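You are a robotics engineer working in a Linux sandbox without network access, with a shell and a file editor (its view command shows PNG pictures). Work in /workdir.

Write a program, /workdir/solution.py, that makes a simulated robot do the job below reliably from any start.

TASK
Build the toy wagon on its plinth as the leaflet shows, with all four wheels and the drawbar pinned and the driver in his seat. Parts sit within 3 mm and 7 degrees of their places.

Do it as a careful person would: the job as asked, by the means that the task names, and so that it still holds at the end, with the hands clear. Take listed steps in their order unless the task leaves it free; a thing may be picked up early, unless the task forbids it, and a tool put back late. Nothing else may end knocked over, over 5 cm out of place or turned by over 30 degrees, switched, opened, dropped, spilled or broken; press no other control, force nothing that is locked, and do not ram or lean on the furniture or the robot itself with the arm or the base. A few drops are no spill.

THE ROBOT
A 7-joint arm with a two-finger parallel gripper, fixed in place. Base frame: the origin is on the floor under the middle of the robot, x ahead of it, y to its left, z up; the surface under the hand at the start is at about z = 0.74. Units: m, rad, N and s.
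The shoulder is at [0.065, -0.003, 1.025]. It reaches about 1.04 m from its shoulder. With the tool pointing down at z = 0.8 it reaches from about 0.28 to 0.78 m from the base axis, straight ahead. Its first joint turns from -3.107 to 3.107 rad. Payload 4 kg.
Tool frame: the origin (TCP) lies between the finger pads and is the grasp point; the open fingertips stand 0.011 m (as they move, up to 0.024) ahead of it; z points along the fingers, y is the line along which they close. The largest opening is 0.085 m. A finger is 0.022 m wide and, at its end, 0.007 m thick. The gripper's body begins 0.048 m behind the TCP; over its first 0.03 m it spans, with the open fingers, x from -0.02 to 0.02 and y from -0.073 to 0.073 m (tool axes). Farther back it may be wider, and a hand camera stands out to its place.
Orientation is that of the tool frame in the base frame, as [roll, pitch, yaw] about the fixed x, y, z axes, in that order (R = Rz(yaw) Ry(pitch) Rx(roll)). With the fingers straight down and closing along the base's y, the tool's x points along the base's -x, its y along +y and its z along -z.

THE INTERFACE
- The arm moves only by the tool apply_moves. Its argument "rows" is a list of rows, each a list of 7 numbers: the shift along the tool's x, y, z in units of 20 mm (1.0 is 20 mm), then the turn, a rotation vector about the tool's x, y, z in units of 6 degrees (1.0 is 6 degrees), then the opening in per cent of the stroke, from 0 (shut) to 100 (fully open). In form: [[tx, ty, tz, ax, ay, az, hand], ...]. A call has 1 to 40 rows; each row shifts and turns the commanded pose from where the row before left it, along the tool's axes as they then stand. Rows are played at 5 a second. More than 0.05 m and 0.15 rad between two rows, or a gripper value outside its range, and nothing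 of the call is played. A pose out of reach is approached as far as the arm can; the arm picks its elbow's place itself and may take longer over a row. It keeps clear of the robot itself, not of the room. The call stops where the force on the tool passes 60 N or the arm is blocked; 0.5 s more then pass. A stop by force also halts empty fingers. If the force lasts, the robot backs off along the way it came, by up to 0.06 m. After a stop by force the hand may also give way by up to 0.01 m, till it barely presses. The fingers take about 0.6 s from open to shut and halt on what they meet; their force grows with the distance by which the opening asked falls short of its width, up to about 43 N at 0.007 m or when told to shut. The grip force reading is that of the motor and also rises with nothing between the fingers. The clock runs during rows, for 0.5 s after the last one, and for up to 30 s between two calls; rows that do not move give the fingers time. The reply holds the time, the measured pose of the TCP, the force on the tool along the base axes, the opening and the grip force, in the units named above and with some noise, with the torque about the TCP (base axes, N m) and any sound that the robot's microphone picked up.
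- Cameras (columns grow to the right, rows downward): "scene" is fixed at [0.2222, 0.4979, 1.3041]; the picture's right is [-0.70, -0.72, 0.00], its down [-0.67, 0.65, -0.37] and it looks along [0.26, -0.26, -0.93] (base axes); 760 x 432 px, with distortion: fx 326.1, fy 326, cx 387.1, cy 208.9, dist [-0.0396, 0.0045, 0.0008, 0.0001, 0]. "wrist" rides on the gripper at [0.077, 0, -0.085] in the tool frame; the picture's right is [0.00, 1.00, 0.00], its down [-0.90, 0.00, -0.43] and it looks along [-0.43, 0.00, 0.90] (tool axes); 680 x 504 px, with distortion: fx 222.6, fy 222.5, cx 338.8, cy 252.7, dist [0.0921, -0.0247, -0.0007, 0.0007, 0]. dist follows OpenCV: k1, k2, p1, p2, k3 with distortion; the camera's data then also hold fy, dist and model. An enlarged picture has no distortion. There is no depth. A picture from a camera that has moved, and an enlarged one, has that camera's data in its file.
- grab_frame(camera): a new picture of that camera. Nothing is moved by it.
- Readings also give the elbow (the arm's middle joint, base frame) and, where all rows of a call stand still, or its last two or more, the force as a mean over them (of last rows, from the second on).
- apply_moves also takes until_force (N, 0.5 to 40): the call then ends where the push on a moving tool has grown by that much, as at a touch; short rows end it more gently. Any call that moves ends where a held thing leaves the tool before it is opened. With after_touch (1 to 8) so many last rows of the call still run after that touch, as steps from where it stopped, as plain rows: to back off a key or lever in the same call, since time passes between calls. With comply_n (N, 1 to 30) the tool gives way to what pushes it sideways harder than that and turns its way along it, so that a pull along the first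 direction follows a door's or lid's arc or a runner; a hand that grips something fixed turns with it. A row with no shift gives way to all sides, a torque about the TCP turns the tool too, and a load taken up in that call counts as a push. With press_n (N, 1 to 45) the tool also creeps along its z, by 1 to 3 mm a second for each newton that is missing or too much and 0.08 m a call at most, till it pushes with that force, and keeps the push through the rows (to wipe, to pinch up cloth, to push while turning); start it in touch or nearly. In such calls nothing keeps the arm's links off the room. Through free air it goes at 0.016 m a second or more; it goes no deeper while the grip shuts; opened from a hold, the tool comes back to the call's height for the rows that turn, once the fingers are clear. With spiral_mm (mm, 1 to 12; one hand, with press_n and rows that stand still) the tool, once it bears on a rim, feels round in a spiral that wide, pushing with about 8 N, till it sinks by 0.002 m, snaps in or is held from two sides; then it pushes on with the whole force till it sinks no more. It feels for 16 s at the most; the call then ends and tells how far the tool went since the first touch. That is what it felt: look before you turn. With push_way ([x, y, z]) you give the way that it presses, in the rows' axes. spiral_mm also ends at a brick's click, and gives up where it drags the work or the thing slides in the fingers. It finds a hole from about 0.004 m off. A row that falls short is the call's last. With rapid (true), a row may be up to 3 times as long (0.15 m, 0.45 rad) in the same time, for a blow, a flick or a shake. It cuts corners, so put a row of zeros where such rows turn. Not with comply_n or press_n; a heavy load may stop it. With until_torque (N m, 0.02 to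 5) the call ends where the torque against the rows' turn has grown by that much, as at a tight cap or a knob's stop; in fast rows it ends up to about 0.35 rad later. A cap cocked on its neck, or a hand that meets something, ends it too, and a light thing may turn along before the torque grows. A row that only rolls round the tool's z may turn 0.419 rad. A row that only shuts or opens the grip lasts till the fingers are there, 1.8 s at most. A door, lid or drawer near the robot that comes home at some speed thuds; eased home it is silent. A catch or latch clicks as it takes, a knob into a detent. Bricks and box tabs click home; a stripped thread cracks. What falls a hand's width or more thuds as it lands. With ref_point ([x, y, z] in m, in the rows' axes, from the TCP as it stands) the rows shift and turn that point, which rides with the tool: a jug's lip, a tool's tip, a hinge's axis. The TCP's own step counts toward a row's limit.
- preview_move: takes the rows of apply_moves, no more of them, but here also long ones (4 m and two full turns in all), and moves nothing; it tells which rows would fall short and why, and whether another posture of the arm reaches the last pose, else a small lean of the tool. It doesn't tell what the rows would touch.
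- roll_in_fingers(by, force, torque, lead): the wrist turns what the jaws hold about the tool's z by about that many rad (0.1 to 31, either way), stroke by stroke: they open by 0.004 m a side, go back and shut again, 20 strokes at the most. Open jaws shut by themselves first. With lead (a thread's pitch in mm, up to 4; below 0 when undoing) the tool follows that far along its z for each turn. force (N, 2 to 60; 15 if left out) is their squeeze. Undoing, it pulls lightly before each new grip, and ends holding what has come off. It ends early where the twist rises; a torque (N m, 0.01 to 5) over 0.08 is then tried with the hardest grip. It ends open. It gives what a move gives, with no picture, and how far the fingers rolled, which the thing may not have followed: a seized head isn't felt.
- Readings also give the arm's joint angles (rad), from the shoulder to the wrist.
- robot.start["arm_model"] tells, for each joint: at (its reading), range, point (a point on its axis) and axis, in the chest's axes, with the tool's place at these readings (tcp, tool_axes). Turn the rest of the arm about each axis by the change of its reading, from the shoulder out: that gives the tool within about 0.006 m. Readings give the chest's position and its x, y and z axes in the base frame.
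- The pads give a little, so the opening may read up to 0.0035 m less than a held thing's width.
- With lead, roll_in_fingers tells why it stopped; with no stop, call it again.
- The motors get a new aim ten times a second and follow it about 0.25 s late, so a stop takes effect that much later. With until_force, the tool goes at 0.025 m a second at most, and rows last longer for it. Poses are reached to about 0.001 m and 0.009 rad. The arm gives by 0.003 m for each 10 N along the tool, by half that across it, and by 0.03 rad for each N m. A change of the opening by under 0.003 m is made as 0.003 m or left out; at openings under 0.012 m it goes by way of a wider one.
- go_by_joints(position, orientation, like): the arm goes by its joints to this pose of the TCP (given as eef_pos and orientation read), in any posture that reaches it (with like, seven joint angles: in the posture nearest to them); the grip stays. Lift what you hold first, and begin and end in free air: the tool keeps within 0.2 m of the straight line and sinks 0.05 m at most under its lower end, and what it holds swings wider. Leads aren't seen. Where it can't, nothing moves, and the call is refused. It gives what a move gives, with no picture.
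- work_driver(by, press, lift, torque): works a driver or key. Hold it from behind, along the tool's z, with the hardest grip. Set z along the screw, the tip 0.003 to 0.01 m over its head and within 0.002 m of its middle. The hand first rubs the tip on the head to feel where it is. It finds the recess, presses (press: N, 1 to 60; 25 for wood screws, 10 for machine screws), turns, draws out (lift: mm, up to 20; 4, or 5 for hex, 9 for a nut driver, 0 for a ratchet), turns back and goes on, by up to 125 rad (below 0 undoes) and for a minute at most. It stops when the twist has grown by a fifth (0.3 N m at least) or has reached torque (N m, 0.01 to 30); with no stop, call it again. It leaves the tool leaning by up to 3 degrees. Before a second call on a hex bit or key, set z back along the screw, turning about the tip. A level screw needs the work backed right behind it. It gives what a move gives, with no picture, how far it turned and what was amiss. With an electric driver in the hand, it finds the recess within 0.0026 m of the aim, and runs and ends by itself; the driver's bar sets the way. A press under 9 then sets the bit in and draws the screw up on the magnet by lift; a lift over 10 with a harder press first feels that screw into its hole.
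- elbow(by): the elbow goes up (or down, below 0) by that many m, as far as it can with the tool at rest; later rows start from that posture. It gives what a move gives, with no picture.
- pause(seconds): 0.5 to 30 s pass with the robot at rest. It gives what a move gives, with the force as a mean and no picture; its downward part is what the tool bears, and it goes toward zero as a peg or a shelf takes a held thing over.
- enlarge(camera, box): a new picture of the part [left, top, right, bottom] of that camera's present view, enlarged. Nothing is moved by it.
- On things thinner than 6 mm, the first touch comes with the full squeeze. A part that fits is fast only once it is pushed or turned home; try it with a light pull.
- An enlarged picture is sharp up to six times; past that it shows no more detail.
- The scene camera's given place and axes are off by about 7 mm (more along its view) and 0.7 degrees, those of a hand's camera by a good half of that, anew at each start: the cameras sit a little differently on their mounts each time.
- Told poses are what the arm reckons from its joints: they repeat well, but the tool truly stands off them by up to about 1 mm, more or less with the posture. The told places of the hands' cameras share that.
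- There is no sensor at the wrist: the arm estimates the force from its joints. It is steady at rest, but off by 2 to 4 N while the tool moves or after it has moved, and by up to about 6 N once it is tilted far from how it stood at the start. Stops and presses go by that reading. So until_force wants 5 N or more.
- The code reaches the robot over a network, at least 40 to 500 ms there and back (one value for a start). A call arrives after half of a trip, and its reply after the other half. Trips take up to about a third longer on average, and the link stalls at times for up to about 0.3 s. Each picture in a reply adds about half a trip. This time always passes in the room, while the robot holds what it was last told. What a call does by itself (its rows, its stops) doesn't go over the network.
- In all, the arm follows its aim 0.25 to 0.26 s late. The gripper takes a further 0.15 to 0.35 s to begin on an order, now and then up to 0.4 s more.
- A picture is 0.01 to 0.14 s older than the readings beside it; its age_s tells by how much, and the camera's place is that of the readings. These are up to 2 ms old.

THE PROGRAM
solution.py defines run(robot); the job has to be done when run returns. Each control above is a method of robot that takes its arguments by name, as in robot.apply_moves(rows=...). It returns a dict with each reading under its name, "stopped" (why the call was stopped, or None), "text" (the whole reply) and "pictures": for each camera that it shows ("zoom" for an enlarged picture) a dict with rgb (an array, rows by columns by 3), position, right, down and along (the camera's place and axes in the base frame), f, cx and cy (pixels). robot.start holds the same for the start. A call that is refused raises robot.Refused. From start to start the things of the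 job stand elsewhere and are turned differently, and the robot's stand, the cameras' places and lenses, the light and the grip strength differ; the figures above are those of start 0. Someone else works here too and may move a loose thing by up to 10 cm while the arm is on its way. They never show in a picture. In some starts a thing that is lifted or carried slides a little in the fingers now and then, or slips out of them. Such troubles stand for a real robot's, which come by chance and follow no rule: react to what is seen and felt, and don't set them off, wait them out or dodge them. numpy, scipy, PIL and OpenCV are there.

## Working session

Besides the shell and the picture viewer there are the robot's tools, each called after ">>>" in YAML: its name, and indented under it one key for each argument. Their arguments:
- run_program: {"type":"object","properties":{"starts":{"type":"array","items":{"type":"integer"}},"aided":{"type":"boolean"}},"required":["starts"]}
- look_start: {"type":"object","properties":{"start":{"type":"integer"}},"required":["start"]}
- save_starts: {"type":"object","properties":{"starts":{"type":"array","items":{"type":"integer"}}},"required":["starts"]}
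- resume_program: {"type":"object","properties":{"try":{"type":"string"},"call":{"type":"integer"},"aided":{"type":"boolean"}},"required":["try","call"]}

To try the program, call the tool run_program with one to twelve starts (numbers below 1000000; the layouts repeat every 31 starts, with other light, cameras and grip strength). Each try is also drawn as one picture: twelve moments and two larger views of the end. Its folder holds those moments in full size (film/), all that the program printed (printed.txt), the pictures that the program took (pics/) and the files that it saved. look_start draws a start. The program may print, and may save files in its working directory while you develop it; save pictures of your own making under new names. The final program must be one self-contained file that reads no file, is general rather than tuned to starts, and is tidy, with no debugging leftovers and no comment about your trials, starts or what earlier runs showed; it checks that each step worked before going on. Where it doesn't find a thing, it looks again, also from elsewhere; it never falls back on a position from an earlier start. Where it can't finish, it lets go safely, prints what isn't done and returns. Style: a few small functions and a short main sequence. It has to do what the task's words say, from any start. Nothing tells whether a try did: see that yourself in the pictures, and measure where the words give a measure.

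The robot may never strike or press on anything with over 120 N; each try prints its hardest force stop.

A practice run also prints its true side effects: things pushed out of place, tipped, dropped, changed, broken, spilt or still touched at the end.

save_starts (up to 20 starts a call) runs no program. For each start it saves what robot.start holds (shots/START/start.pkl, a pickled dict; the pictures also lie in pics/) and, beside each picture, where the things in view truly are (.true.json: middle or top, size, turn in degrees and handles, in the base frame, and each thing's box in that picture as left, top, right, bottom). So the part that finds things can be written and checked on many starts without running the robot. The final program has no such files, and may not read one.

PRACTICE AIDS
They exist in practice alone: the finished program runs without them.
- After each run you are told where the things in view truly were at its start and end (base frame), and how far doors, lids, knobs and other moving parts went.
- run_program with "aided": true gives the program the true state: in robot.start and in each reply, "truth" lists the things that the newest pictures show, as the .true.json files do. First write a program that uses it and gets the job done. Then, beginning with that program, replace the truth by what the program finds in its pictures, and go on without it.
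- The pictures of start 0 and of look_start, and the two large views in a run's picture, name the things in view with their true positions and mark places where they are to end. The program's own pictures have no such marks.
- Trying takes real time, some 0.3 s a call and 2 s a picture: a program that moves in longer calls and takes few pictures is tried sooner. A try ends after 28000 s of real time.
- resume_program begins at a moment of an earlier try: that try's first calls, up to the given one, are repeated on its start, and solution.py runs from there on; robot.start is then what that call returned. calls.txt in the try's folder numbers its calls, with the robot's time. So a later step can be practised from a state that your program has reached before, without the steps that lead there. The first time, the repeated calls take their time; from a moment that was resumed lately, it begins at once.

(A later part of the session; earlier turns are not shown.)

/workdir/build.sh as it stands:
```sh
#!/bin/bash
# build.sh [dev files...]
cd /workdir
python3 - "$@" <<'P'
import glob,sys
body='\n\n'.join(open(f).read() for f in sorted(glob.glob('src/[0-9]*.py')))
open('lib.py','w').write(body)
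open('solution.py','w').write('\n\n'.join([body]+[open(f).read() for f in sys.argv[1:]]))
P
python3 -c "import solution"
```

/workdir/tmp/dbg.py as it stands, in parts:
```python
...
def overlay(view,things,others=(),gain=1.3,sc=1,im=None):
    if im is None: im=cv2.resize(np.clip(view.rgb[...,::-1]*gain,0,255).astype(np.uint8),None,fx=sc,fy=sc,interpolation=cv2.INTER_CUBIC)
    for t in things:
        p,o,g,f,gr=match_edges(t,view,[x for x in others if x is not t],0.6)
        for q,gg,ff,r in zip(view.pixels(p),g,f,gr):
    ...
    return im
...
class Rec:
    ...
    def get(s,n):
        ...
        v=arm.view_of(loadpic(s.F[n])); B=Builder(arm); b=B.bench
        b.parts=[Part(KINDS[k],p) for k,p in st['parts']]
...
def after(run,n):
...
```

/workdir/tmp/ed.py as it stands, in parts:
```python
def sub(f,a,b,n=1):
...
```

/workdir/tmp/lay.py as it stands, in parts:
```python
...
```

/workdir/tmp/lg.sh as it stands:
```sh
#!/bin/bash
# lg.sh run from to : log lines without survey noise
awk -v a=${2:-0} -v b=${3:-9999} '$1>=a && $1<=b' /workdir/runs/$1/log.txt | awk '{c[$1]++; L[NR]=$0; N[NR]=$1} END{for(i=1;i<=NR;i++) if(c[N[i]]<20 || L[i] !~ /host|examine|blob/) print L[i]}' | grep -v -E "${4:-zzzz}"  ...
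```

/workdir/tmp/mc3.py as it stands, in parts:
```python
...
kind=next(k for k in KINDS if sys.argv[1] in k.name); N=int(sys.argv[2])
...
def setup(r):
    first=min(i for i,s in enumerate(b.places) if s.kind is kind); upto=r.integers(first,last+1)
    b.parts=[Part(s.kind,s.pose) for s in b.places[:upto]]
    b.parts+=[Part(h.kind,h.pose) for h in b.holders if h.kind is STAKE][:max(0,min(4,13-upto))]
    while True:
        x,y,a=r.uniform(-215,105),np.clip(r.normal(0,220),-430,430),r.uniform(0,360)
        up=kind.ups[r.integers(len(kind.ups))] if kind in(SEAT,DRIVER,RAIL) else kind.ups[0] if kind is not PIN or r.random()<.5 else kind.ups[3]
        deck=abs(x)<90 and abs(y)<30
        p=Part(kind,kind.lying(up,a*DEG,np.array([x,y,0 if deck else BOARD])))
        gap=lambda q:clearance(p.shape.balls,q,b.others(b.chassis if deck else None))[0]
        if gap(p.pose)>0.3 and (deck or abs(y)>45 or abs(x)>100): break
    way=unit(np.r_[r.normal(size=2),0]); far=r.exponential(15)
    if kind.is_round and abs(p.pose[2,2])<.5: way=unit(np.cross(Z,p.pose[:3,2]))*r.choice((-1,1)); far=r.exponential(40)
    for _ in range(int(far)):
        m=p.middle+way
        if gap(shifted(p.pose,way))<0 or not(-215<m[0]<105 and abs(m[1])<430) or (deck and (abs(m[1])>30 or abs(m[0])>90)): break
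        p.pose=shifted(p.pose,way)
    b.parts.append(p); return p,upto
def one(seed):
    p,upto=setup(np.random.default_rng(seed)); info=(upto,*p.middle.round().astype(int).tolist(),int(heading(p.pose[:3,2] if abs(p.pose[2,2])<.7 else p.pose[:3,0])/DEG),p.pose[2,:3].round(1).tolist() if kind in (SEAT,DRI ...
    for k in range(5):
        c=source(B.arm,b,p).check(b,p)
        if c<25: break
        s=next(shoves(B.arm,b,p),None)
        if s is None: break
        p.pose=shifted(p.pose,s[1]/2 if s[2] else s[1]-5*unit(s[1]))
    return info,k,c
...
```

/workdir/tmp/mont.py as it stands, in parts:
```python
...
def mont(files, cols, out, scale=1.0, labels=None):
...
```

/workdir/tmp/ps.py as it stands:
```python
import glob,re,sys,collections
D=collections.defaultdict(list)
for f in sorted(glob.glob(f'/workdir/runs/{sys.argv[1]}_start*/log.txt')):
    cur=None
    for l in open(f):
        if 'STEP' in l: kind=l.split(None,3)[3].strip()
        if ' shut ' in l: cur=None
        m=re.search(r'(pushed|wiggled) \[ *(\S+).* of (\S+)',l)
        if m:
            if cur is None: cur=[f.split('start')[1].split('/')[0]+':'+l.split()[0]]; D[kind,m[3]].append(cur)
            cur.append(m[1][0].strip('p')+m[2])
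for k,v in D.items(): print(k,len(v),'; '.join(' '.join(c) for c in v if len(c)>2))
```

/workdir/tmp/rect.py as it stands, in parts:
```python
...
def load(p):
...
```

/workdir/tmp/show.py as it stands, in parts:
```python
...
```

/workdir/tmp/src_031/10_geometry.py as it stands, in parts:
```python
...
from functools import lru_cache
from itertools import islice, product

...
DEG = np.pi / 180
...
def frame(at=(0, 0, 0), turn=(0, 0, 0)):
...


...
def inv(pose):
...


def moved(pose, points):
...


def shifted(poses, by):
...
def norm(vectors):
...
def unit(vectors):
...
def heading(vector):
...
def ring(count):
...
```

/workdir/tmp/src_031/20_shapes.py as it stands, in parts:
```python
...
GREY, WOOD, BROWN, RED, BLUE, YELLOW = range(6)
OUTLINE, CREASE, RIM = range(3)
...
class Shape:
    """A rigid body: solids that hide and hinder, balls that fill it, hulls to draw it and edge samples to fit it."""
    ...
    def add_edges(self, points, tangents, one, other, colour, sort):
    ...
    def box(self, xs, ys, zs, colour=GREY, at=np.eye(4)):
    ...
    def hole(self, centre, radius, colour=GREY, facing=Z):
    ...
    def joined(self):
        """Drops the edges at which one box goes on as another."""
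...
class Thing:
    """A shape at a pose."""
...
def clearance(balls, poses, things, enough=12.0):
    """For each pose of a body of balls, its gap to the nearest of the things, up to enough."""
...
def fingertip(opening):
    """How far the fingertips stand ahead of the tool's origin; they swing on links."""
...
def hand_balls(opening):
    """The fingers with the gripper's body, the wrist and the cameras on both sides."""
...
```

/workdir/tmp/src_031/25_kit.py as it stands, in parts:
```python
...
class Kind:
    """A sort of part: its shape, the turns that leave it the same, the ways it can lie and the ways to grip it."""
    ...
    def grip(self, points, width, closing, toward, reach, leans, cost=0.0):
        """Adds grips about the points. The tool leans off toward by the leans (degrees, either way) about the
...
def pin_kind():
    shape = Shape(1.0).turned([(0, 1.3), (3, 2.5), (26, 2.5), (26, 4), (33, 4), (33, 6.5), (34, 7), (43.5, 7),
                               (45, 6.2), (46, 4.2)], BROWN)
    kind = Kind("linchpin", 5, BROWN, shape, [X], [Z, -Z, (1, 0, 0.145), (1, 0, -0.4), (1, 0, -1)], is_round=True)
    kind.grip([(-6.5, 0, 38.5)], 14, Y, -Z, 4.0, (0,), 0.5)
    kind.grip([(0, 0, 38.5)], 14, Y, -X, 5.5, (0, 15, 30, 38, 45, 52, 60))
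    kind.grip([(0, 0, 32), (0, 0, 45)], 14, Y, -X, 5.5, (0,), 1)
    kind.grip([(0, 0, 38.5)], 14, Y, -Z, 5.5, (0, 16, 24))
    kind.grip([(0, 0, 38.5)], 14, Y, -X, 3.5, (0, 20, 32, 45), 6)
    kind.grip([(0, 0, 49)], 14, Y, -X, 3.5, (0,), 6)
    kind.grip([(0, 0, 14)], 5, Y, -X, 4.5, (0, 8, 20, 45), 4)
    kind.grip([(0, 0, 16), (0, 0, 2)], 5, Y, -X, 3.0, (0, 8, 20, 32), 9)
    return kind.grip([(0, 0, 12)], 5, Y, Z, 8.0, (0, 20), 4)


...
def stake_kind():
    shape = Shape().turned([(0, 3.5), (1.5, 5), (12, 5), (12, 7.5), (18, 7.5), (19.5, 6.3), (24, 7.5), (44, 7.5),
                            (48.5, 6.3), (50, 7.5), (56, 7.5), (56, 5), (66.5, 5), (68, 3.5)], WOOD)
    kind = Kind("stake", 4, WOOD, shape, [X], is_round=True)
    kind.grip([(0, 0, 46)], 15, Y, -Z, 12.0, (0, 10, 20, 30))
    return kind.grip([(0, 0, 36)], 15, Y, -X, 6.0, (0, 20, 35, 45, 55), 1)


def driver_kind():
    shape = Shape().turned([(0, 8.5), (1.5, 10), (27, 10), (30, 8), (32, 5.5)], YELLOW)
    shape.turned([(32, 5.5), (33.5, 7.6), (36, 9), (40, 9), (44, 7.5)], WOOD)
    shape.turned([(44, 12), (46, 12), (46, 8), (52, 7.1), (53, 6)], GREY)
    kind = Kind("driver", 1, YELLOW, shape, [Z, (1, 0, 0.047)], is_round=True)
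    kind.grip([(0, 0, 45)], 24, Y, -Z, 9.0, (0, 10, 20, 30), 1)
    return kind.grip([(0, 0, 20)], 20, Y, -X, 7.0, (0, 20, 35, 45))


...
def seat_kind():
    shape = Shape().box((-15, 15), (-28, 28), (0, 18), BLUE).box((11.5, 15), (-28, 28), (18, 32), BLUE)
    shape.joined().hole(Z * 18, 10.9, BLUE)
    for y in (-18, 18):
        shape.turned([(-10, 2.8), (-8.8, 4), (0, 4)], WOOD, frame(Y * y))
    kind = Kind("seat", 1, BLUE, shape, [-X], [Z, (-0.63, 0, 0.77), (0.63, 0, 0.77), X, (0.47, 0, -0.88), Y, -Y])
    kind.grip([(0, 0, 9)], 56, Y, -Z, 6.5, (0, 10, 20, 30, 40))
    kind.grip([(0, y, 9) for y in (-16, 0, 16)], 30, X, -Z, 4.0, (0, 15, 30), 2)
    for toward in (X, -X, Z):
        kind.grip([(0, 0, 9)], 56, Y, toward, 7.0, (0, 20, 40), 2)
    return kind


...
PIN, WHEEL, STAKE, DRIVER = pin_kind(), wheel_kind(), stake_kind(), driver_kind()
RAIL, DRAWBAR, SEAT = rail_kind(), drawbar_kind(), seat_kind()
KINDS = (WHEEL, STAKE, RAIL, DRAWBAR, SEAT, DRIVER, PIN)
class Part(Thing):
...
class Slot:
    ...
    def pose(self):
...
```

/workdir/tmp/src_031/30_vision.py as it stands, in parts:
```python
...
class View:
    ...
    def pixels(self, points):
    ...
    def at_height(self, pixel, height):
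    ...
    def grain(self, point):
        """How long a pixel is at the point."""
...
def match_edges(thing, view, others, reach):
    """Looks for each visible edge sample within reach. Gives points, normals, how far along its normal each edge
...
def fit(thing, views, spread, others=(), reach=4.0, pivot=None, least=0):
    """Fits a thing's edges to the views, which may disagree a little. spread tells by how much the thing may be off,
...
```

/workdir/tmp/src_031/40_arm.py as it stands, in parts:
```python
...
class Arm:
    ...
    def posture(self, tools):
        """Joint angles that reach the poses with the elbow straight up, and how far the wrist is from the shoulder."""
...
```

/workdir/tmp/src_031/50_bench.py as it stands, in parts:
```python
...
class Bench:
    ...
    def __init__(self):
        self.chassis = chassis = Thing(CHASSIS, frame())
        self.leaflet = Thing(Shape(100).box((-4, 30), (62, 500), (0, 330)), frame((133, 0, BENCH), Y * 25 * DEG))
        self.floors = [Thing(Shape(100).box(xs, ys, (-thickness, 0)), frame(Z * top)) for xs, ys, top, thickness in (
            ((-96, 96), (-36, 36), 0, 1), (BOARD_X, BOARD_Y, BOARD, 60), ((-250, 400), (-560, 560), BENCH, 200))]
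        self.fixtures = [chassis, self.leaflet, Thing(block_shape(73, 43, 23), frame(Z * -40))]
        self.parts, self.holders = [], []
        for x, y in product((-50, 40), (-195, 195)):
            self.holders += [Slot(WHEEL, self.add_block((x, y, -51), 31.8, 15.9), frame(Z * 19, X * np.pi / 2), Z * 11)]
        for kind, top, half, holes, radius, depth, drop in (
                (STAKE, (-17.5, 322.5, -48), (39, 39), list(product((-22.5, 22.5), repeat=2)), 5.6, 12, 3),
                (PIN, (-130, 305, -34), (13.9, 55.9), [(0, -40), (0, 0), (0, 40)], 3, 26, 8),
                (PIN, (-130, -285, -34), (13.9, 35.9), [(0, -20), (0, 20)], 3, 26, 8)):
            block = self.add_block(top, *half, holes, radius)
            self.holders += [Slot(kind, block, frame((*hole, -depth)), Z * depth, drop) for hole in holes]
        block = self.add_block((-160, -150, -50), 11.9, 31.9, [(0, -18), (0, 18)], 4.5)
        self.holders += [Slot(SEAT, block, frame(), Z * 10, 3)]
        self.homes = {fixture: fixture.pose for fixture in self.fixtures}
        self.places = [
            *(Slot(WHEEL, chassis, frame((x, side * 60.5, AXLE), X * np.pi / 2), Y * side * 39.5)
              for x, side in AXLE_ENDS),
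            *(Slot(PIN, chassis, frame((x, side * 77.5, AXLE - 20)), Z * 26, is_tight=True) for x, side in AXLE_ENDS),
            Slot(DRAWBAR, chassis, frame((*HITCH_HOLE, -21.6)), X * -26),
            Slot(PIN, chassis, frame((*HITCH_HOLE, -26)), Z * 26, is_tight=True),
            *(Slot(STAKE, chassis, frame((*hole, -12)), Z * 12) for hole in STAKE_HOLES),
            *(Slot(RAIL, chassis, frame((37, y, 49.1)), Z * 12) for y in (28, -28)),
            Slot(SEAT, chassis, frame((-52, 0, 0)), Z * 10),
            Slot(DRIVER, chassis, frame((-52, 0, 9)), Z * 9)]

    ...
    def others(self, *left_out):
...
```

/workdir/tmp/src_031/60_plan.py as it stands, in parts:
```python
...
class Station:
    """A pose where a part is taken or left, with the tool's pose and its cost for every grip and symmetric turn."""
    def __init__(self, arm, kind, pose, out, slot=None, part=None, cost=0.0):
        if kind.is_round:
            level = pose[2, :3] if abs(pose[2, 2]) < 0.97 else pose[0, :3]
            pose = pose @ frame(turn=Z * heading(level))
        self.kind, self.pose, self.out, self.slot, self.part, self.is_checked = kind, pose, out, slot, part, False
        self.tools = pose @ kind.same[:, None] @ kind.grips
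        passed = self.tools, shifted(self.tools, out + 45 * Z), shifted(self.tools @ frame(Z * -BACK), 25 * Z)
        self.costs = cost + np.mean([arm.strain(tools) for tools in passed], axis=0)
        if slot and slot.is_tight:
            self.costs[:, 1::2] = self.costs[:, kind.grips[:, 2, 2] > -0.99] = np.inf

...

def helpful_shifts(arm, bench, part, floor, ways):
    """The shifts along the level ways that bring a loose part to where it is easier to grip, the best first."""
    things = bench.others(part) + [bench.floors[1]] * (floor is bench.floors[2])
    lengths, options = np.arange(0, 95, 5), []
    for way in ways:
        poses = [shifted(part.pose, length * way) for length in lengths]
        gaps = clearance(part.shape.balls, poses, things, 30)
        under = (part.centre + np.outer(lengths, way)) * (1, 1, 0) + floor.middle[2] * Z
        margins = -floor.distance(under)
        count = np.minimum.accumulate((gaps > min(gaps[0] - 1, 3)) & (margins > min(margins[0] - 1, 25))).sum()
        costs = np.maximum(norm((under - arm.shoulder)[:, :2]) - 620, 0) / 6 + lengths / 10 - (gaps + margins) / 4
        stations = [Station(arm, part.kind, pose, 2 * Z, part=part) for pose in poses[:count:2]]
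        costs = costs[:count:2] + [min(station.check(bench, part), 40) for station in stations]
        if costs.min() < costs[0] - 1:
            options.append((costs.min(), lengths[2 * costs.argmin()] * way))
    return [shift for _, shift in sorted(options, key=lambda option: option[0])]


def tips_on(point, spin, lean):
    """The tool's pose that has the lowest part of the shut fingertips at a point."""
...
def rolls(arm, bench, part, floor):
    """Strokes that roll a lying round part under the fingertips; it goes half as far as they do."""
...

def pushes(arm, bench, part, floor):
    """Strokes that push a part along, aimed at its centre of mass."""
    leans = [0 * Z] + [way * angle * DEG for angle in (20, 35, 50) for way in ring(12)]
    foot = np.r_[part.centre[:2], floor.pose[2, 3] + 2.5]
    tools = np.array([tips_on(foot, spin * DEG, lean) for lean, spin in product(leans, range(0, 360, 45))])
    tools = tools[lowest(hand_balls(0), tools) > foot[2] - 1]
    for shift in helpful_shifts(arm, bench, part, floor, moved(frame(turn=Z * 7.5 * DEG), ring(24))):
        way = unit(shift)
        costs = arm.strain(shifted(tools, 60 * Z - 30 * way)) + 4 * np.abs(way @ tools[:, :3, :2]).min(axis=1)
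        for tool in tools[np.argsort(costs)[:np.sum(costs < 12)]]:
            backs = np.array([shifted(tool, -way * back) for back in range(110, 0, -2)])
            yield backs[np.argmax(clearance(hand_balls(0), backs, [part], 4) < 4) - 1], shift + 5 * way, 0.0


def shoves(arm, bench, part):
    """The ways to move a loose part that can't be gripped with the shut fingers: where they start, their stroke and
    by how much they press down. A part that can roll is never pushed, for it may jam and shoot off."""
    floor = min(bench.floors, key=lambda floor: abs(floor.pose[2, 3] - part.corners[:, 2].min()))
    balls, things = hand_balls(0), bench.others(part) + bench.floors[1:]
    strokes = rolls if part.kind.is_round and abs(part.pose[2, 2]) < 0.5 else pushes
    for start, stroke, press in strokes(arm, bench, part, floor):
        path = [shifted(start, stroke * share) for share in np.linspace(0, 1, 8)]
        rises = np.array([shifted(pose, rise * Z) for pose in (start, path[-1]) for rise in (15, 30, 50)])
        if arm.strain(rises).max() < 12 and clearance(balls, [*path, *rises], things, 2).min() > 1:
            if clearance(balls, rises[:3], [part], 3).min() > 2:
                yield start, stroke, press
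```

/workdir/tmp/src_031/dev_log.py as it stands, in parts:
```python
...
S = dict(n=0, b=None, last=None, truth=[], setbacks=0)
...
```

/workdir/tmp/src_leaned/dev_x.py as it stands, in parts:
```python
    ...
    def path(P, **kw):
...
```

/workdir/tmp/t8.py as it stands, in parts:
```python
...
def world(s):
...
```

```bash
cd /workdir/tmp; export OMP_NUM_THREADS=1; python - <<'E'
from t8 import *
lib.DEBUG=False
for st in pickle.load(open('/workdir/runs/031_start16/states.pkl','rb'))['states']:
    if st['n'] in (210,216,221,231): print((st['joints']/DEG).round(1))
print('least elbow',[ (r,min(abs(st['joints'][3]) for st in pickle.load(open(f'/workdir/runs/{r}/states.pkl','rb'))['states'])/DEG) for r in ('023_start12','026_start16','031_start16','023_start17')])
B=world(16); b=B.bench; arm=B.arm; print(arm.links)
b.parts=[Part(WHEEL,s.pose) for s in b.places[:4]]
slot=b.places[5]
for off,z,reach,lean in [(-6.5,38.5,4,0),(-7.8,39,6,10),(-6.5,38.5,4,10),(-8,39,5,15),(-6.5,39,5,15),(-9,39,6,15),(-8,39,6,20),(-6,39,5,20),(-10,39,6,20),(-6,39,5,28),(-3,39,5,28)]:
    K=Kind('p',1,BROWN,PIN.shape,[X],is_round=True); K.grip([(off,0,z)],14,Y,-Z,reach,(lean,))
    s=Station(arm,K,slot.pose,slot.way*30)
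    for g in range(len(K.grips)):
        T=s.tools[:,g]; gap=clearance(hand_balls(14),T,b.others(),5); sp=lambda T:sum(arm.links[:2])-arm.posture(T)[1]
        ok=[k for k in range(24) if gap[k]>0.3]
        head=moved(inv(K.grips[g]),(0,0,38.75))-(0,0,fingertip(14))
        if g%2==0 and ok and sp(T[ok]).max()>-5: print(off,lean,g,'head',head[::2].round(1),[(k*15,round(gap[k],1),int(sp(T[k])),int(sp(shifted(T[k],30*Z)))) for k in ok].__str__().replace('np.float64',''))
E
```

```text
[ 32.6  70.9  -0.3  18.1  -0.1  87.4 -73.1]
[ 33.2  70.7   0.3  18.7   0.6  87.3 -73.4]
[ 33.5  71.    0.5  19.3   0.8  86.4 -73.1]
[ 33.5  72.2   1.1  19.8   0.1  85.1 -73.1]
least elbow [('023_start12', np.float64(32.37211542489151)), ('026_start16', np.float64(23.777748497929164)), ('031_start16', np.float64(16.501184499767707)), ('023_start17', np.float64(34.37746770784939))]
(np.float64(420.84093194460064), np.float64(314.43775218634295), np.float64(309.5000161550884))
-6.5 0 0 head [-6.5 -4.2] [(75, (3.0), 0, -5), (90, (5.0), -2, -7), (105, (3.0), -3, -8)]
-7.8 10 0 head [-7.6 -2.6] [(60, (0.7), 13, 8), (75, (3.8), -3, -8), (90, (5.0), -19, -24), (105, (3.8), -34, -39), (120, (0.7), -47, -51)]
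-7.8 10 2 head [-7.7 -5.3] [(75, (3.7), 0, -5), (90, (5.0), 11, 6), (105, (3.7), 23, 18)]
-6.5 10 0 head [-6.4 -1.2] [(75, (2.8), -3, -8), (90, (5.0), -19, -24), (105, (2.8), -34, -38)]
-6.5 10 2 head [-6.4 -3.5] [(75, (2.6), -1, -6), (90, (5.0), 12, 6), (105, (2.6), 24, 19)]
-8 15 2 head [-9.1 -4.4] [(60, (1.2), -21, -26), (75, (4.3), -2, -6), (90, (5.0), 17, 12), (105, (4.3), 36, 31), (120, (1.2), 52, 47)]
-6.5 15 2 head [-7.7 -4. ] [(60, (0.3), -22, -26), (75, (2.9), -2, -7), (90, (5.0), 17, 12), (105, (2.9), 36, 31), (120, (0.3), 53, 48)]
-9 15 0 head [-8.6 -0.7] [(60, (1.9), 18, 13), (75, (5.0), -5, -10), (90, (5.0), -29, -34), (105, (5.0), -50, -55), (120, (1.9), -68, -72)]
-9 15 2 head [-8.8 -5.4] [(60, (0.8), -21, -25), (75, (4.0), -2, -6), (90, (5.0), 17, 12), (105, (4.0), 36, 31), (120, (0.8), 53, 48)]
-8 20 2 head [-9.8 -5.7] [(60, (1.7), -29, -34), (75, (4.3), -4, -8), (90, (5.0), 22, 18), (105, (4.3), 48, 43), (120, (1.7), 71, 66)]
-6 20 2 head [-9.4 -4.5] [(60, (1.3), -30, -34), (75, (3.8), -4, -8), (90, (5.0), 22, 18), (105, (3.8), 48, 43), (120, (1.3), 71, 66)]
-10 20 0 head [-7.1  0.5] [(60, (0.9), 22, 17), (75, (4.0), -9, -13), (90, (5.0), -38, -43), (105, (4.0), -65, -69), (120, (0.9), -88, -91)]
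-10 20 2 head [-11.7  -6.4] [(60, (3.5), -29, -33), (75, (5.0), -3, -8), (90, (5.0), 22, 17), (105, (5.0), 47, 42), (120, (3.5), 69, 65)]
-6 28 2 head [-11.1  -5.4] [(60, (1.8), -44, -47), (75, (4.3), -8, -12), (90, (5.0), 28, 24), (105, (4.3), 65, 61), (120, (1.8), 98, 94)]
-3 28 2 head [-8.4 -4. ] [(75, (1.5), -9, -12), (90, (4.1), 29, 25), (105, (1.5), 66, 62)]
```

```bash
cd /workdir/tmp; export OMP_NUM_THREADS=1; for a in "17 415 421" "17 442 448" "24 427 433" "7 323 329" "2 454 460" "3 398 406" "2 388 396" ; do set -- $a; echo "== $1"; ./lg.sh 031_start$1 $2 $3 'host|loose|STEP|blob|examine' | cut -c1-120; done; python ps.py 031 | tail -12
```

```text
== 17
 415 track linchpin [85.9 380.4 -55.7] 0.98
 419 shut 8.1 of 5 [0.1 0.1 -0. ] [1.3 -0.1 1.2]
 421 Setback: the fingers have missed the linchpin
== 17
 442 track linchpin [86.1 380.2 -55.9] 0.95
 446 shut 8.1 of 5 [-0.8 -0.3 0.3] [1.4 -0.7 1.4]
 448 Setback: the fingers have missed the linchpin
== 24
 427 track linchpin [87.1 123.9 -55.8] 0.99
 431 shut 0 of 5 [-0.1 -0.2 -0.5] [0.5 -1.7 -0.8]
 433 Setback: the fingers have missed the linchpin
== 7
 323 track linchpin [4.4 -388.1 -55.8] 0.99
 327 shut 8.1 of 5 [0.4 0.2 0.4] [0.2 -1. 0.3]
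 329 Setback: the fingers have missed the linchpin
== 2
 454 track linchpin [-67.4 281.7 -55.8] 0.99
 458 stopped: row 1: the held thing left the tool; the commande
 458 shut 0 of 5 [-0.2 0.1 0. ] [-0.6 1. 1.2]
 460 Setback: the fingers have missed the linchpin
== 3
 399 track linchpin [-93.9 285.9 -55.9] 0.99
 403 shut 4.7 of 5 [0.3 0. 0.3] [-0.1 -1.7 1.5]
 406 stopped: row 9: the held thing left the tool; the commande
 406 Setback: the linchpin has slipped out of the fingers
== 2
 388 track seat [-218.4 -40.2 -42.5] 0.99
 392 shut 56 of 56 [-0.2 -0.4 -0.3] [-0.3 1.9 1.6]
 395 stopped: row 5: the held thing left the tool; the commande
 395 Astray [39. 24. 2. 121. -2. 35. 44.] [-161. -149. 9.] [-204. -67. 28.] [-21. 32. 0. 110. 0. 38. 21.]
 396 Setback: the seat has slipped out of the fingers
('wheel', '39.5') 49 16:110 32.2 -0.8
('linchpin', '26.0') 58 11:148 9.5 7.1; 16:445 26. 6.9; 7:188 26.4 26.7 9.3; 8:128 26.7 27.1 8.3
('drawbar', '26.0') 12 13:415 1.6 0.3; 14:413 25.5 26.1 0.1
('stake', '12.0') 43 11:575 11. 0.4; 11:594 11.1 0.6; 11:613 11.4 0.8; 13:540 11.5 0.5; 13:559 10.7 0.8; 17:571 9.9 0.2; 17:590 10.6 0.5; 3:561 11.3 0.7; 7:562 10.1 9.2 -0.4
('side rail', '12.0') 20 13:604 2.3 0.1; 14:594 1.6 1.2; 8:607 2.2 -0.3
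('seat', '10.0') 9 13:624 8.5 0.3; 15:608 7.5 -0.7; 17:658 9.4 8.2 -0.
('driver', '9.0') 10 13:647 9.1 9. 9.8 9.6 9.4 9.7 10.2 10.4 1.; 14:661 10. 1.; 15:632 8.9 0.4; 17:687 9.1 8.3 9.1 8.8 9.3 8.9 9. 9. 8. 7.5 9.2 8.9 9.2 8.7; 17:790 9.6 0.6; 24:677 9.2 0.5
('wheel', '10.0') 3 
('drawbar', '10.0') 1 
```

```bash
cd /workdir/tmp; export OMP_NUM_THREADS=1; ./lg.sh 031_start17 662 696 'loose|STEP|stopped' | cut -c1-120; echo; ./lg.sh 031_start13 628 655 'loose|STEP|stopped' | cut -c1-120; python - <<'E'
from dbg import *
print([n for n in Rec('031_start17').S if 670<n<700],[n for n in Rec('031_start13').S if 630<n<680])
E
for a in "17 400 415" "17 435 442" "24 420 427" "7 315 323" "2 445 454"; do set -- $a; ./lg.sh 031_start$1 $2 $3 | grep route | tail -1 | cut -c1-60; done
```

```text
 662 in hand [0.2 0.2 0.3] [0. 0.2 -0. ] 0.98 1
 662 host [0. 0. 0.] 0 0
 663 host [0. 0. 0.] 0 0
 666 pushed [-0. 0.4 0.3] of 10 [0.4 -1.3 3.7]
 670 host [0.4 -0.4 -0.2] 0.03 1
 670 examine seat [-52. -0. -0.] [-0.4 0.6 0.5] 0.95
 670 route 12.2 [([-170, 180, -63], 6, [-52, -0, 9])]
 674 blob driver [-169.9 180.3 -36.5] [0. 0. 1.] 0.71
 674 route 12.2 [([-170, 180, -63], 6, [-52, -0, 9])]
 676 track driver [-170.1 180.5 -36.6] 0.77
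 680 shut 23.7 of 24 [-0.1 0.6 -0.9] [1.1 0.3 3.8]
 684 in hand [-0.4 -0. -0.4] [0.6 0. 0.1] 0.72 1
 684 host [0.3 -0. -0.1] 0.04 0.96
 687 pushed [9.1 0.5 0.2] of 9 [0.9 -0.3 3.1]
 689 pushed [8.3 0.4 0.2] of 9 [-0.1 0.3 1.6]
 691 in hand [0.5 -0.2 0.4] [0.1 -0.2 -0.5] 0.73 1
 691 host [0.4 -0.2 -0. ] -0.03 0.93
 694 pushed [9.1 0.6 0.1] of 9 [1.7 -0.2 3. ]
 696 pushed [8.8 0.6 0.2] of 9 [0.7 -1.5 1.9]

 630 host [0.2 0.3 -0. ] -0.41 1
 630 examine seat [-52. 1. -0.] [-0.3 0.2 0.1] 0.95
 630 route 13.4 [([58, -316, -63], 6, [-52, 1, 9])]
 634 blob driver [58.6 -315.2 -36.5] [0. 0. 1.] 0.79
 634 route 13.4 [([59, -315, -63], 6, [-52, 1, 9])]
 636 track driver [58.8 -315.5 -36.5] 0.75
 640 shut 23.5 of 24 [0.1 0.1 -0.7] [-0.3 -1.4 3.8]
 644 in hand [-0.2 -0.5 -0.3] [0.5 -0.4 -0. ] 0.67 1
 644 host [1. 0.4 0. ] -0.39 1
 647 pushed [9.1 0.5 0.2] of 9 [1.4 -0.3 2.1]
 649 pushed [9. 0.4 0.2] of 9 [0.3 0. 2.2]
 651 in hand [-0.2 -0.4 -0.1] [0.3 0.5 0.2] 0.69 1
 651 host [0.6 0.6 0.1] -0.38 0.92
 654 pushed [9.8 0.3 0.1] of 9 [-0.5 0.8 4.8]
[672, 674, 676, 684, 691, 698] [632, 634, 636, 644, 651, 658, 665, 672, 679]
 413 route 45.5 [([101, 363, -56], 76, [-148, -370, -56]), (
 440 route 45.5 [([101, 364, -56], 77, [-148, -370, -56]), (
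 425 route 44 [([65, 131, -56], 94, [-182, 180, -56]), ([-18
 321 route 45.4 [([-8, -407, -56], 78, [-142, 200, -56]), ([
 452 route 43.8 [([-57, 262, -56], 94, [-162, 200, -56]), ([
```

```bash
cd /workdir/tmp; export OMP_NUM_THREADS=1; python show.py 031_start17:684 031_start17:670 031_start13:644 031_start13:679; python - <<'E'
from dbg import *
for g in (76,78,94):
    T=PIN.grips[g]; print(g,PIN.widths[g],moved(T,(0,0,fingertip(5))).round(1),T[:3,2])
E
for r in 17 13 14 15 24 3 7 11 23; do echo $r $(grep -E "examine driver" ../runs/031_start$r/log.txt | tail -2 | sed -E 's/.*\] +\[/[/; s/ +/ /g'); done
```

```text
031_start17:684 [('wagon seat', array([-52.2,   0.3,  11.4]), 0, -90)] [-51.05   0.22  50.83]
031_start13:644 [('wagon seat', array([-51. ,   0.6,  11.2]), 0, -90)] [-51.31   0.33  51.12]
76 5.0 [-1.5  0.  15.6] [-0.99  0.   -0.14]
78 5.0 [-3.  0. 16.] [-1.  0.  0.]
94 5.0 [-1.5  0.   2.4] [-0.99  0.    0.14]
17 [0.1 0.5 0.3] 0.87 [-0.1 0.1 0.4] 0.88
13 [0.2 0.9 0.9] 0.81 [0.3 0.2 0.3] 0.88
14 [0.2 0.8 0.3] 0.86 [-0.2 0.1 0.3] 0.83
15 [0.1 0.5 0.7] 0.86 [0.2 0. 0.3] 0.84
24 [0.3 0.4 0.1] 0.87 [0.1 0.1 0.3] 0.91
3 [-0.2 0.6 0. ] 0.79 [0.3 0.2 0.2] 0.83
7 [0. 0.3 0.2] 0.88 [0.3 0. 0.3] 0.83
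11 [-0.1 0.8 0.1] 0.73 [0.2 0.3 0.9] 0.82
23 [-0.2 0.5 0.7] 0.86 [0.2 0.1 0.5] 0.86
```

View /workdir/tmp/a.png

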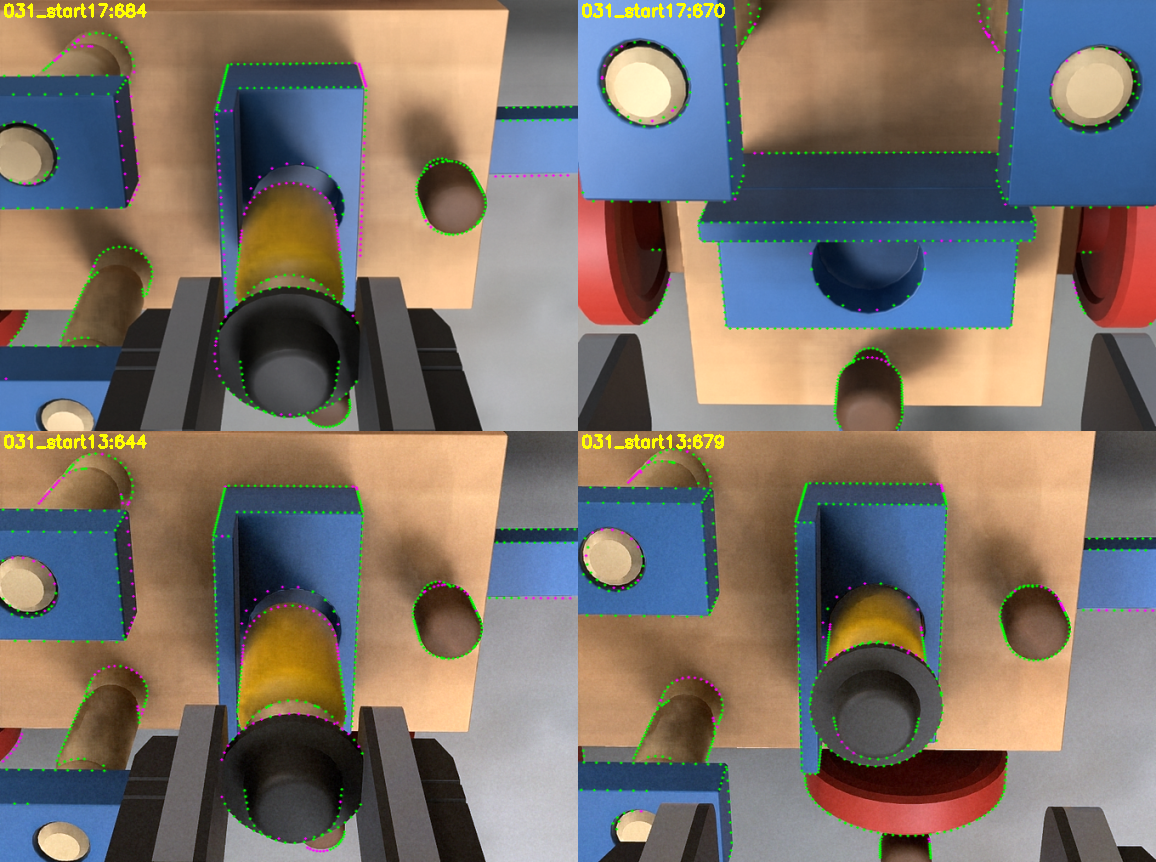

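```bash
cd /workdir/tmp; export OMP_NUM_THREADS=1; python - <<'E'
from dbg import *
lib.DEBUG=False
ims=[];L=[]
import re
for run,n in (('031_start17',684),('031_start13',644),('031_start17',670),('031_start13',630)):
    R=Rec(run); v,B=R.get(n); B2=after(run,n); b=B2.bench
    seat=[p for p in b.parts if p.kind is SEAT][0]; T=[seat]
    held=[B.held] if B.held else []
    p0=seat.pose; seat.pose,sc=fit(seat,[v],(2,2,0.1,.1,.1,1),b.others(seat)+held,2); print(run,n,(seat.pose-p0)[:3,3],round(sc,2))
    if B.held: B.held.pose,sc=fit(B.held,[v],(.3,.5,.3,1.5,1,1.5),b.others(),2); T+=held; print('  drv',B.held.pose[:3,3]-seat.pose[:3,3],sc)
    c=v.pixels(moved(seat.pose,(0,0,20))); h=int(19/v.grain(seat.middle)); s=300//h+1
    v.rgb=(v.rgb/255)**0.6*255
    for TT in ([],T):
        im=overlay(v,TT,b.others()+held,gain=1.1,sc=s); x,y=(c*s).astype(int); H=h*s
        ims.append(cv2.resize(im[max(y-H,0):y+H,x-H:x+H],(400,400),interpolation=cv2.INTER_AREA)); L.append(f'{run[9:]}:{n}')
mont(ims,4,'/workdir/tmp/a.png',0.9,L)
E
```

```text
031_start17 684 [ 0.69  0.13 -0.04] 0.9
  drv [ 0.44 -0.34 24.95] 0.7132867132867133
031_start13 644 [ 0.07  0.25 -0.01] 0.92
  drv [-0.1  -0.57 25.08] 0.6934306569343066
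031_start17 670 [-0.01 -0.01 -0.01] 0.95
031_start13 630 [-0.  0. -0.] 0.95
```

View /workdir/tmp/a.png

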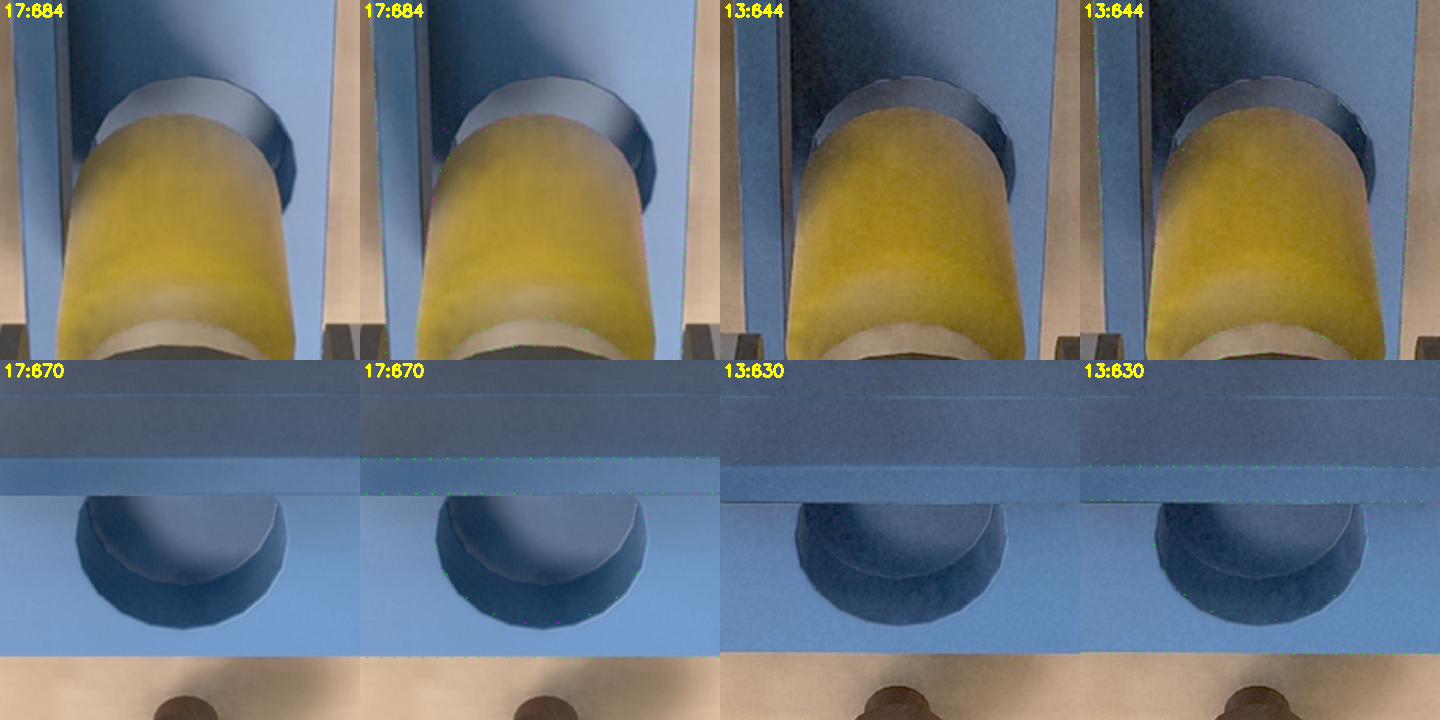

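```bash
cd /workdir/tmp; export OMP_NUM_THREADS=1; python - <<'E'
from dbg import *
lib.DEBUG=False
import re
for s in (17,13,14,15,24,3,7,11,23):
    run=f'031_start{s}'; R=Rec(run); out=[]
    log=open(R.dir+'/log.txt').read()
    ns=[int(m) for m in re.findall(r'(\d+) +examine seat \[-5',log)][:1]
    ns+=[n for n in R.S if R.S[n]['held'] and KINDS[R.S[n]['held'][0]] is DRIVER][:1]
    for n in ns:
        v,B=R.get(n); b=after(run,n).bench
        seat=[p for p in b.parts if p.kind is SEAT][0]; held=[B.held] if B.held else []
        seat.pose,sc=fit(seat,[v],(2,2,0.1,.1,.1,1),b.others(seat)+held,2)
        sh=Shape(); sh.box((-.1,.1),(-.1,.1),(0,.1)); o=ring(80); sh.edges=sh.edges[:0]; sh.add_edges((-.7,0,18)+o*10.8,np.cross(Z,o),Z,-o,BLUE,CREASE*0+RIM)
        p,o,g,f,gr=match_edges(Thing(sh,seat.pose),v,b.others()+held,1.5)
        q=moved(inv(seat.pose),np.array([v.at_height(x,moved(seat.pose,Z*18)[2]) for x in v.pixels((p+o*g[:,None])[f])]))[:,:2] if f.sum()>8 else None
        if q is None: out.append('-'); continue
        from scipy.optimize import least_squares
        r=least_squares(lambda a:np.r_[norm(q-a[:2])-a[2],(a[2]-10.7)*.5],[-.5,0,10.7],loss='cauchy',f_scale=.15); out.append((r.x.round(1).tolist(),len(q)))
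    n=max(R.S); b=after(run,n).bench if n+1<=max(x['n'] for x in pickle.load(open(R.dir+'/states.pkl','rb'))['states']) else None
    P={p.kind.name:p for p in b.parts}
    print(s,out,(P['driver'].pose-P['seat'].pose)[:3,3].round(1))
E
```

```text
17 [([-0.9, 0.0, 10.6], 50), ([-0.5, 0.0, 11.2], 24)] [-0.3  0.2  9. ]
13 [([-0.9, 0.0, 10.6], 48), ([-0.8, -0.1, 10.9], 30)] [-0.3 -0.1  9.2]
14 [([-0.8, 0.0, 10.6], 48), ([-1.1, -0.1, 10.6], 32)] [-0.1  0.   9.3]
15 [([-0.8, 0.0, 10.6], 50), ([-1.0, -0.1, 10.7], 33)] [-0.2 -0.1  9.4]
24 [([-0.9, 0.0, 10.6], 48), '-'] [-0.3  0.2  9.1]
3 [([-0.8, -0.0, 10.7], 40), ([-1.1, 0.2, 10.5], 35)] [-0.5  0.1  9. ]
7 [([-1.1, 0.0, 10.6], 80), ([-1.0, 0.1, 10.7], 34)] [-0.2  0.1  9.1]
11 [([-0.8, 0.0, 10.6], 48), ([-1.1, 0.1, 10.5], 36)] [-0.2  0.4  9.1]
23 [([-0.9, -0.0, 10.6], 50), ([-0.9, -0.2, 10.7], 36)] [-0.3  0.3  9.3]
```

```bash
cd /workdir; export OMP_NUM_THREADS=1; cat tmp/ed.py; python - <<'E'
import sys; sys.path.insert(0,'tmp')
from ed import *
sub('25','''    kind.grip([(-6.5, 0, 38.5)], 14, Y, -Z, 4.0, (0,), 0.5)
''','''    kind.grip([(-6.5, 0, 38.5)], 14, Y, -Z, 4.0, (0,), 0.5)
    kind.grip([(-7.3, 0, 39)], 14, Y, -Z, 5.0, (15,), 4)
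''')
sub('25','''    kind.grip([(0, 0, 14)], 5, Y, -X, 4.5, (0, 8, 20, 45), 4)
    kind.grip([(0, 0, 16), (0, 0, 2)], 5, Y, -X, 3.0, (0, 8, 20, 32), 9)
''','''    kind.grip([(0, 0, 19.5)], 8, Y, -X, 4.0, (0, 8), 4)
    kind.grip([(0, 0, 12.5)], 5, Y, -X, 4.5, (0, 8, 20, 45), 4)
    kind.grip([(0, 0, 2)], 5, Y, -X, 4.5, (0,), 7)
    kind.grip([(0, 0, 12.5), (0, 0, 4)], 5, Y, -X, 3.0, (0, 8, 20, 32), 11)
''')
sub('25','''    kind = Kind("stake", 4, WOOD, shape, [X], is_round=True)
    kind.grip([(0, 0, 46)], 15, Y, -Z, 12.0, (0, 10, 20, 30))
    return kind.grip([(0, 0, 36)], 15, Y, -X, 6.0, (0, 20, 35, 45, 55), 1)
''','''    kind = Kind("stake", 4, WOOD, shape, [X], flips=[Y], is_round=True)
    kind.grip([(0, 0, 46)], 15, Y, -Z, 12.0, (0, 10, 20, 30))
    kind.grip([(0, 0, 36), (0, 0, 49)], 15, Y, -X, 6.0, (0, 20, 35, 45, 55), 1)
    kind.grip([(0, 0, 36), (0, 0, 49)], 15, Y, -X, 3.5, (0, 20, 35, 45), 6)
    kind.grip([(0, 0, 59)], 15, Y, -X, 4.5, (0,), 4)
    return kind.grip([(0, 0, 70)], 10, Y, -X, 4.5, (0, 10), 6)
''')
sub('25','''    return kind.grip([(0, 0, 20)], 20, Y, -X, 7.0, (0, 20, 35, 45))
''','''    kind.grip([(0, 0, 20)], 20, Y, -X, 7.0, (0, 20, 35, 45, 55))
    kind.grip([(0, 0, 8)], 20, Y, -X, 5.0, (0, 20, 35, 45), 5)
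    return kind.grip([(0, 0, 45), (0, 0, 50)], 24, Y, -X, 7.0, (0, 20, 35, 45), 6)
''')
sub('25','shape.joined().hole(Z * 18, 10.9, BLUE)','shape.joined().hole((-1, 0, 18), 10.6, BLUE)')
sub('25','''30, X, -Z, 4.0, (0, 15, 30), 2)
''','''30, X, -Z, 4.0, (0, 15, 30), 2)
    kind.grip([(0, y, 10) for y in (-19, 19)], 30, X, -Z, 5.0, (38, 45, 52), 4)
''')
sub('50','frame((-52, 0, 9)), Z * 9)','frame((-53, 0, 9)), Z * 9)')
sub('60','kind.grips[:, 2, 2] > -0.99]','kind.grips[:, 2, 2] > -np.cos(15.5 * DEG)]')
sub('60','''def pushes(arm, bench, part, floor):
    """Strokes that push a part along, aimed at its centre of mass."""
''','''def topples(bench, part):
    """Strokes that tip a rail over from its edge onto its face."""
    for side, along, spin, lean in product((1, -1), (0, 30, -30), range(0, 360, 90), (0, 25, -25)):
        way, top = side * part.pose[:3, 2], moved(part.pose, along * X) + 5 * Z
        if clearance(part.shape.balls, shifted(part.pose, 21 * way), bench.others(part))[0] > 0:
            yield tips_on(top - 21 * way, heading(way) + spin * DEG, way * lean * DEG), 23 * way, 0.0


def pushes(arm, bench, part, floor, ways):
    """Strokes that push a part along one of the ways, aimed at its centre of mass."""
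''')
sub('60','helpful_shifts(arm, bench, part, floor, moved(frame(turn=Z * 7.5 * DEG), ring(24))):','helpful_shifts(arm, bench, part, floor, ways):')
sub('60','''    strokes = rolls if part.kind.is_round and abs(part.pose[2, 2]) < 0.5 else pushes
    for start, stroke, press in strokes(arm, bench, part, floor):
''','''    axis, is_lying = unit(part.pose[:3, 2] * (1, 1, 0)), abs(part.pose[2, 2]) < 0.5
    if is_lying and part.kind.is_round:
        strokes = chain(rolls(arm, bench, part, floor), pushes(arm, bench, part, floor, (axis, -axis)))
    else:
        strokes = pushes(arm, bench, part, floor, moved(frame(turn=Z * 7.5 * DEG), ring(24)))
    for start, stroke, press in chain(topples(bench, part) if is_lying and part.kind is RAIL else (), strokes):
''')
sub('60','A part that can roll is never pushed, for it may jam and shoot off.','A part that can roll is not pushed sideways, for it may jam and shoot off.')
sub('10','from itertools import islice, product','from itertools import chain, islice, product')
E
./build.sh; cd tmp; sed -i 's/upto=r.integers(first,last+1)/upto=int(r.integers(first,last+1))/; s/        p.pose=shifted(p.pose,s\[1\]\/2 if/        if kind is RAIL and abs(p.pose[2,2])<.5 and abs(norm(s[1])-23)<.01: p.pose=RAIL.lying(Z,heading(p.pose[:3,0]),p.middle-10*Z+s[1]*15\/23); continue\n&/' mc3.py; for k in stake linch rail seat driver; do timeout 250 python mc3.py $k 100 | cut -c1-600; done
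```

```text
def sub(f,a,b,n=1):
    f='/workdir/src/'+f; import glob; f=glob.glob(f+'*')[0]
    s=open(f).read(); assert a in s,(f,a); open(f,'w').write(s.replace(a,b,n))
def cut(f,a,b,new):
    f='/workdir/src/'+f; import glob; f=glob.glob(f+'*')[0]
    s=open(f).read(); i=s.index(a); j=s.index(b,i+1) if b else len(s); open(f,'w').write(s[:i]+new+s[j:])
stake direct 1.0 shoved 0.0 risky 0.0 none 0.0 5s

linchpin direct 0.91 shoved 0.06 risky 0.0 none 0.03 12s
1:(6,88,68,-56,161) 51:(6,-79,11,-58,-99) 66:(9,-33,-68,-56,44)
side rail direct 0.33 shoved 0.55 risky 0.0 none 0.12 9s
39:(15,86,88,-58,-84,[0.0,0.0,1.0]) 45:(15,-104,81,-53,135,[0.0,1.0,0.0]) 51:(14,-122,0,-53,-9,[0.0,1.0,0.0]) 52:(15,-29,-10,10,-87,[0.0,1.0,0.0]) 61:(14,-139,-214,-53,150,[0.0,1.0,0.0]) 68:(14,-7,128,-53,2,[0.0,1.0,0.0]) 81:(14,-78,24,10,77,[0.0,1.0,0.0]) 90:(15,52,14,10,149,[0.0,1.0,0.0]) 93:(15,-34,251,-53,66,[0.0,1.0,0.0]) 96:(15,-149,-6,-53,76,[0.0,1.0,0.0]) 97:(14,-77,-94,-53,-97,[0.0,1.0,0.0]) 99:(15,-41,18,10,-100,[0.0,1.0,0.0])
seat direct 0.68 shoved 0.16 risky 0.02 none 0.14 64s
7:(16,-15,66,-35,-170,[0.0,1.0,0.0]) 17:(16,-151,3,-45,-139,[-0.6,0.0,0.8]) 25:(16,-163,25,-48,-102,[1.0,0.0,0.0]) 37:(16,22,-95,-35,114,[0.0,-1.0,0.0]) 39:(16,17,-288,-35,-7,[0.0,1.0,0.0]) 40:(16,-108,-202,-35,173,[0.0,1.0,0.0])r 47:(16,20,20,15,167,[-1.0,0.0,0.0]) 49:(16,-15,430,-35,-11,[0.0,-1.0,0.0]) 55:(16,38,-429,-35,-11,[0.0,1.0,0.0]) 57:(16,11,117,-35,32,[0.0,-1.0,0.0]) 65:(16,-198,41,-35,-135,[0.0,-1.0,0.0])r 72:(16,51,-8,15,83,[-1.0,0.0,0.0]) 76:(16,52,373,-35,-24,[0.0,-1.0,0.0]) 77:(16,80,-135,-35,-2,[0.0,1.0,0.0]) 78:(16,-94,-70,-35,46,[0.0,1.0,0.0]) 80:(16,14,-75,-45,13,[0.6,0.0,0
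driver direct 0.95 shoved 0.01 risky 0.0 none 0.04 33s
0:(17,46,79,-36,-141,[0.0,0.0,1.0]) 36:(17,-115,-9,-52,141,[1.0,0.0,0.0]) 86:(17,-22,-53,-37,-138,[0.0,0.0,1.0]) 99:(17,-54,-87,-52,4,[1.0,0.0,0.0])
```

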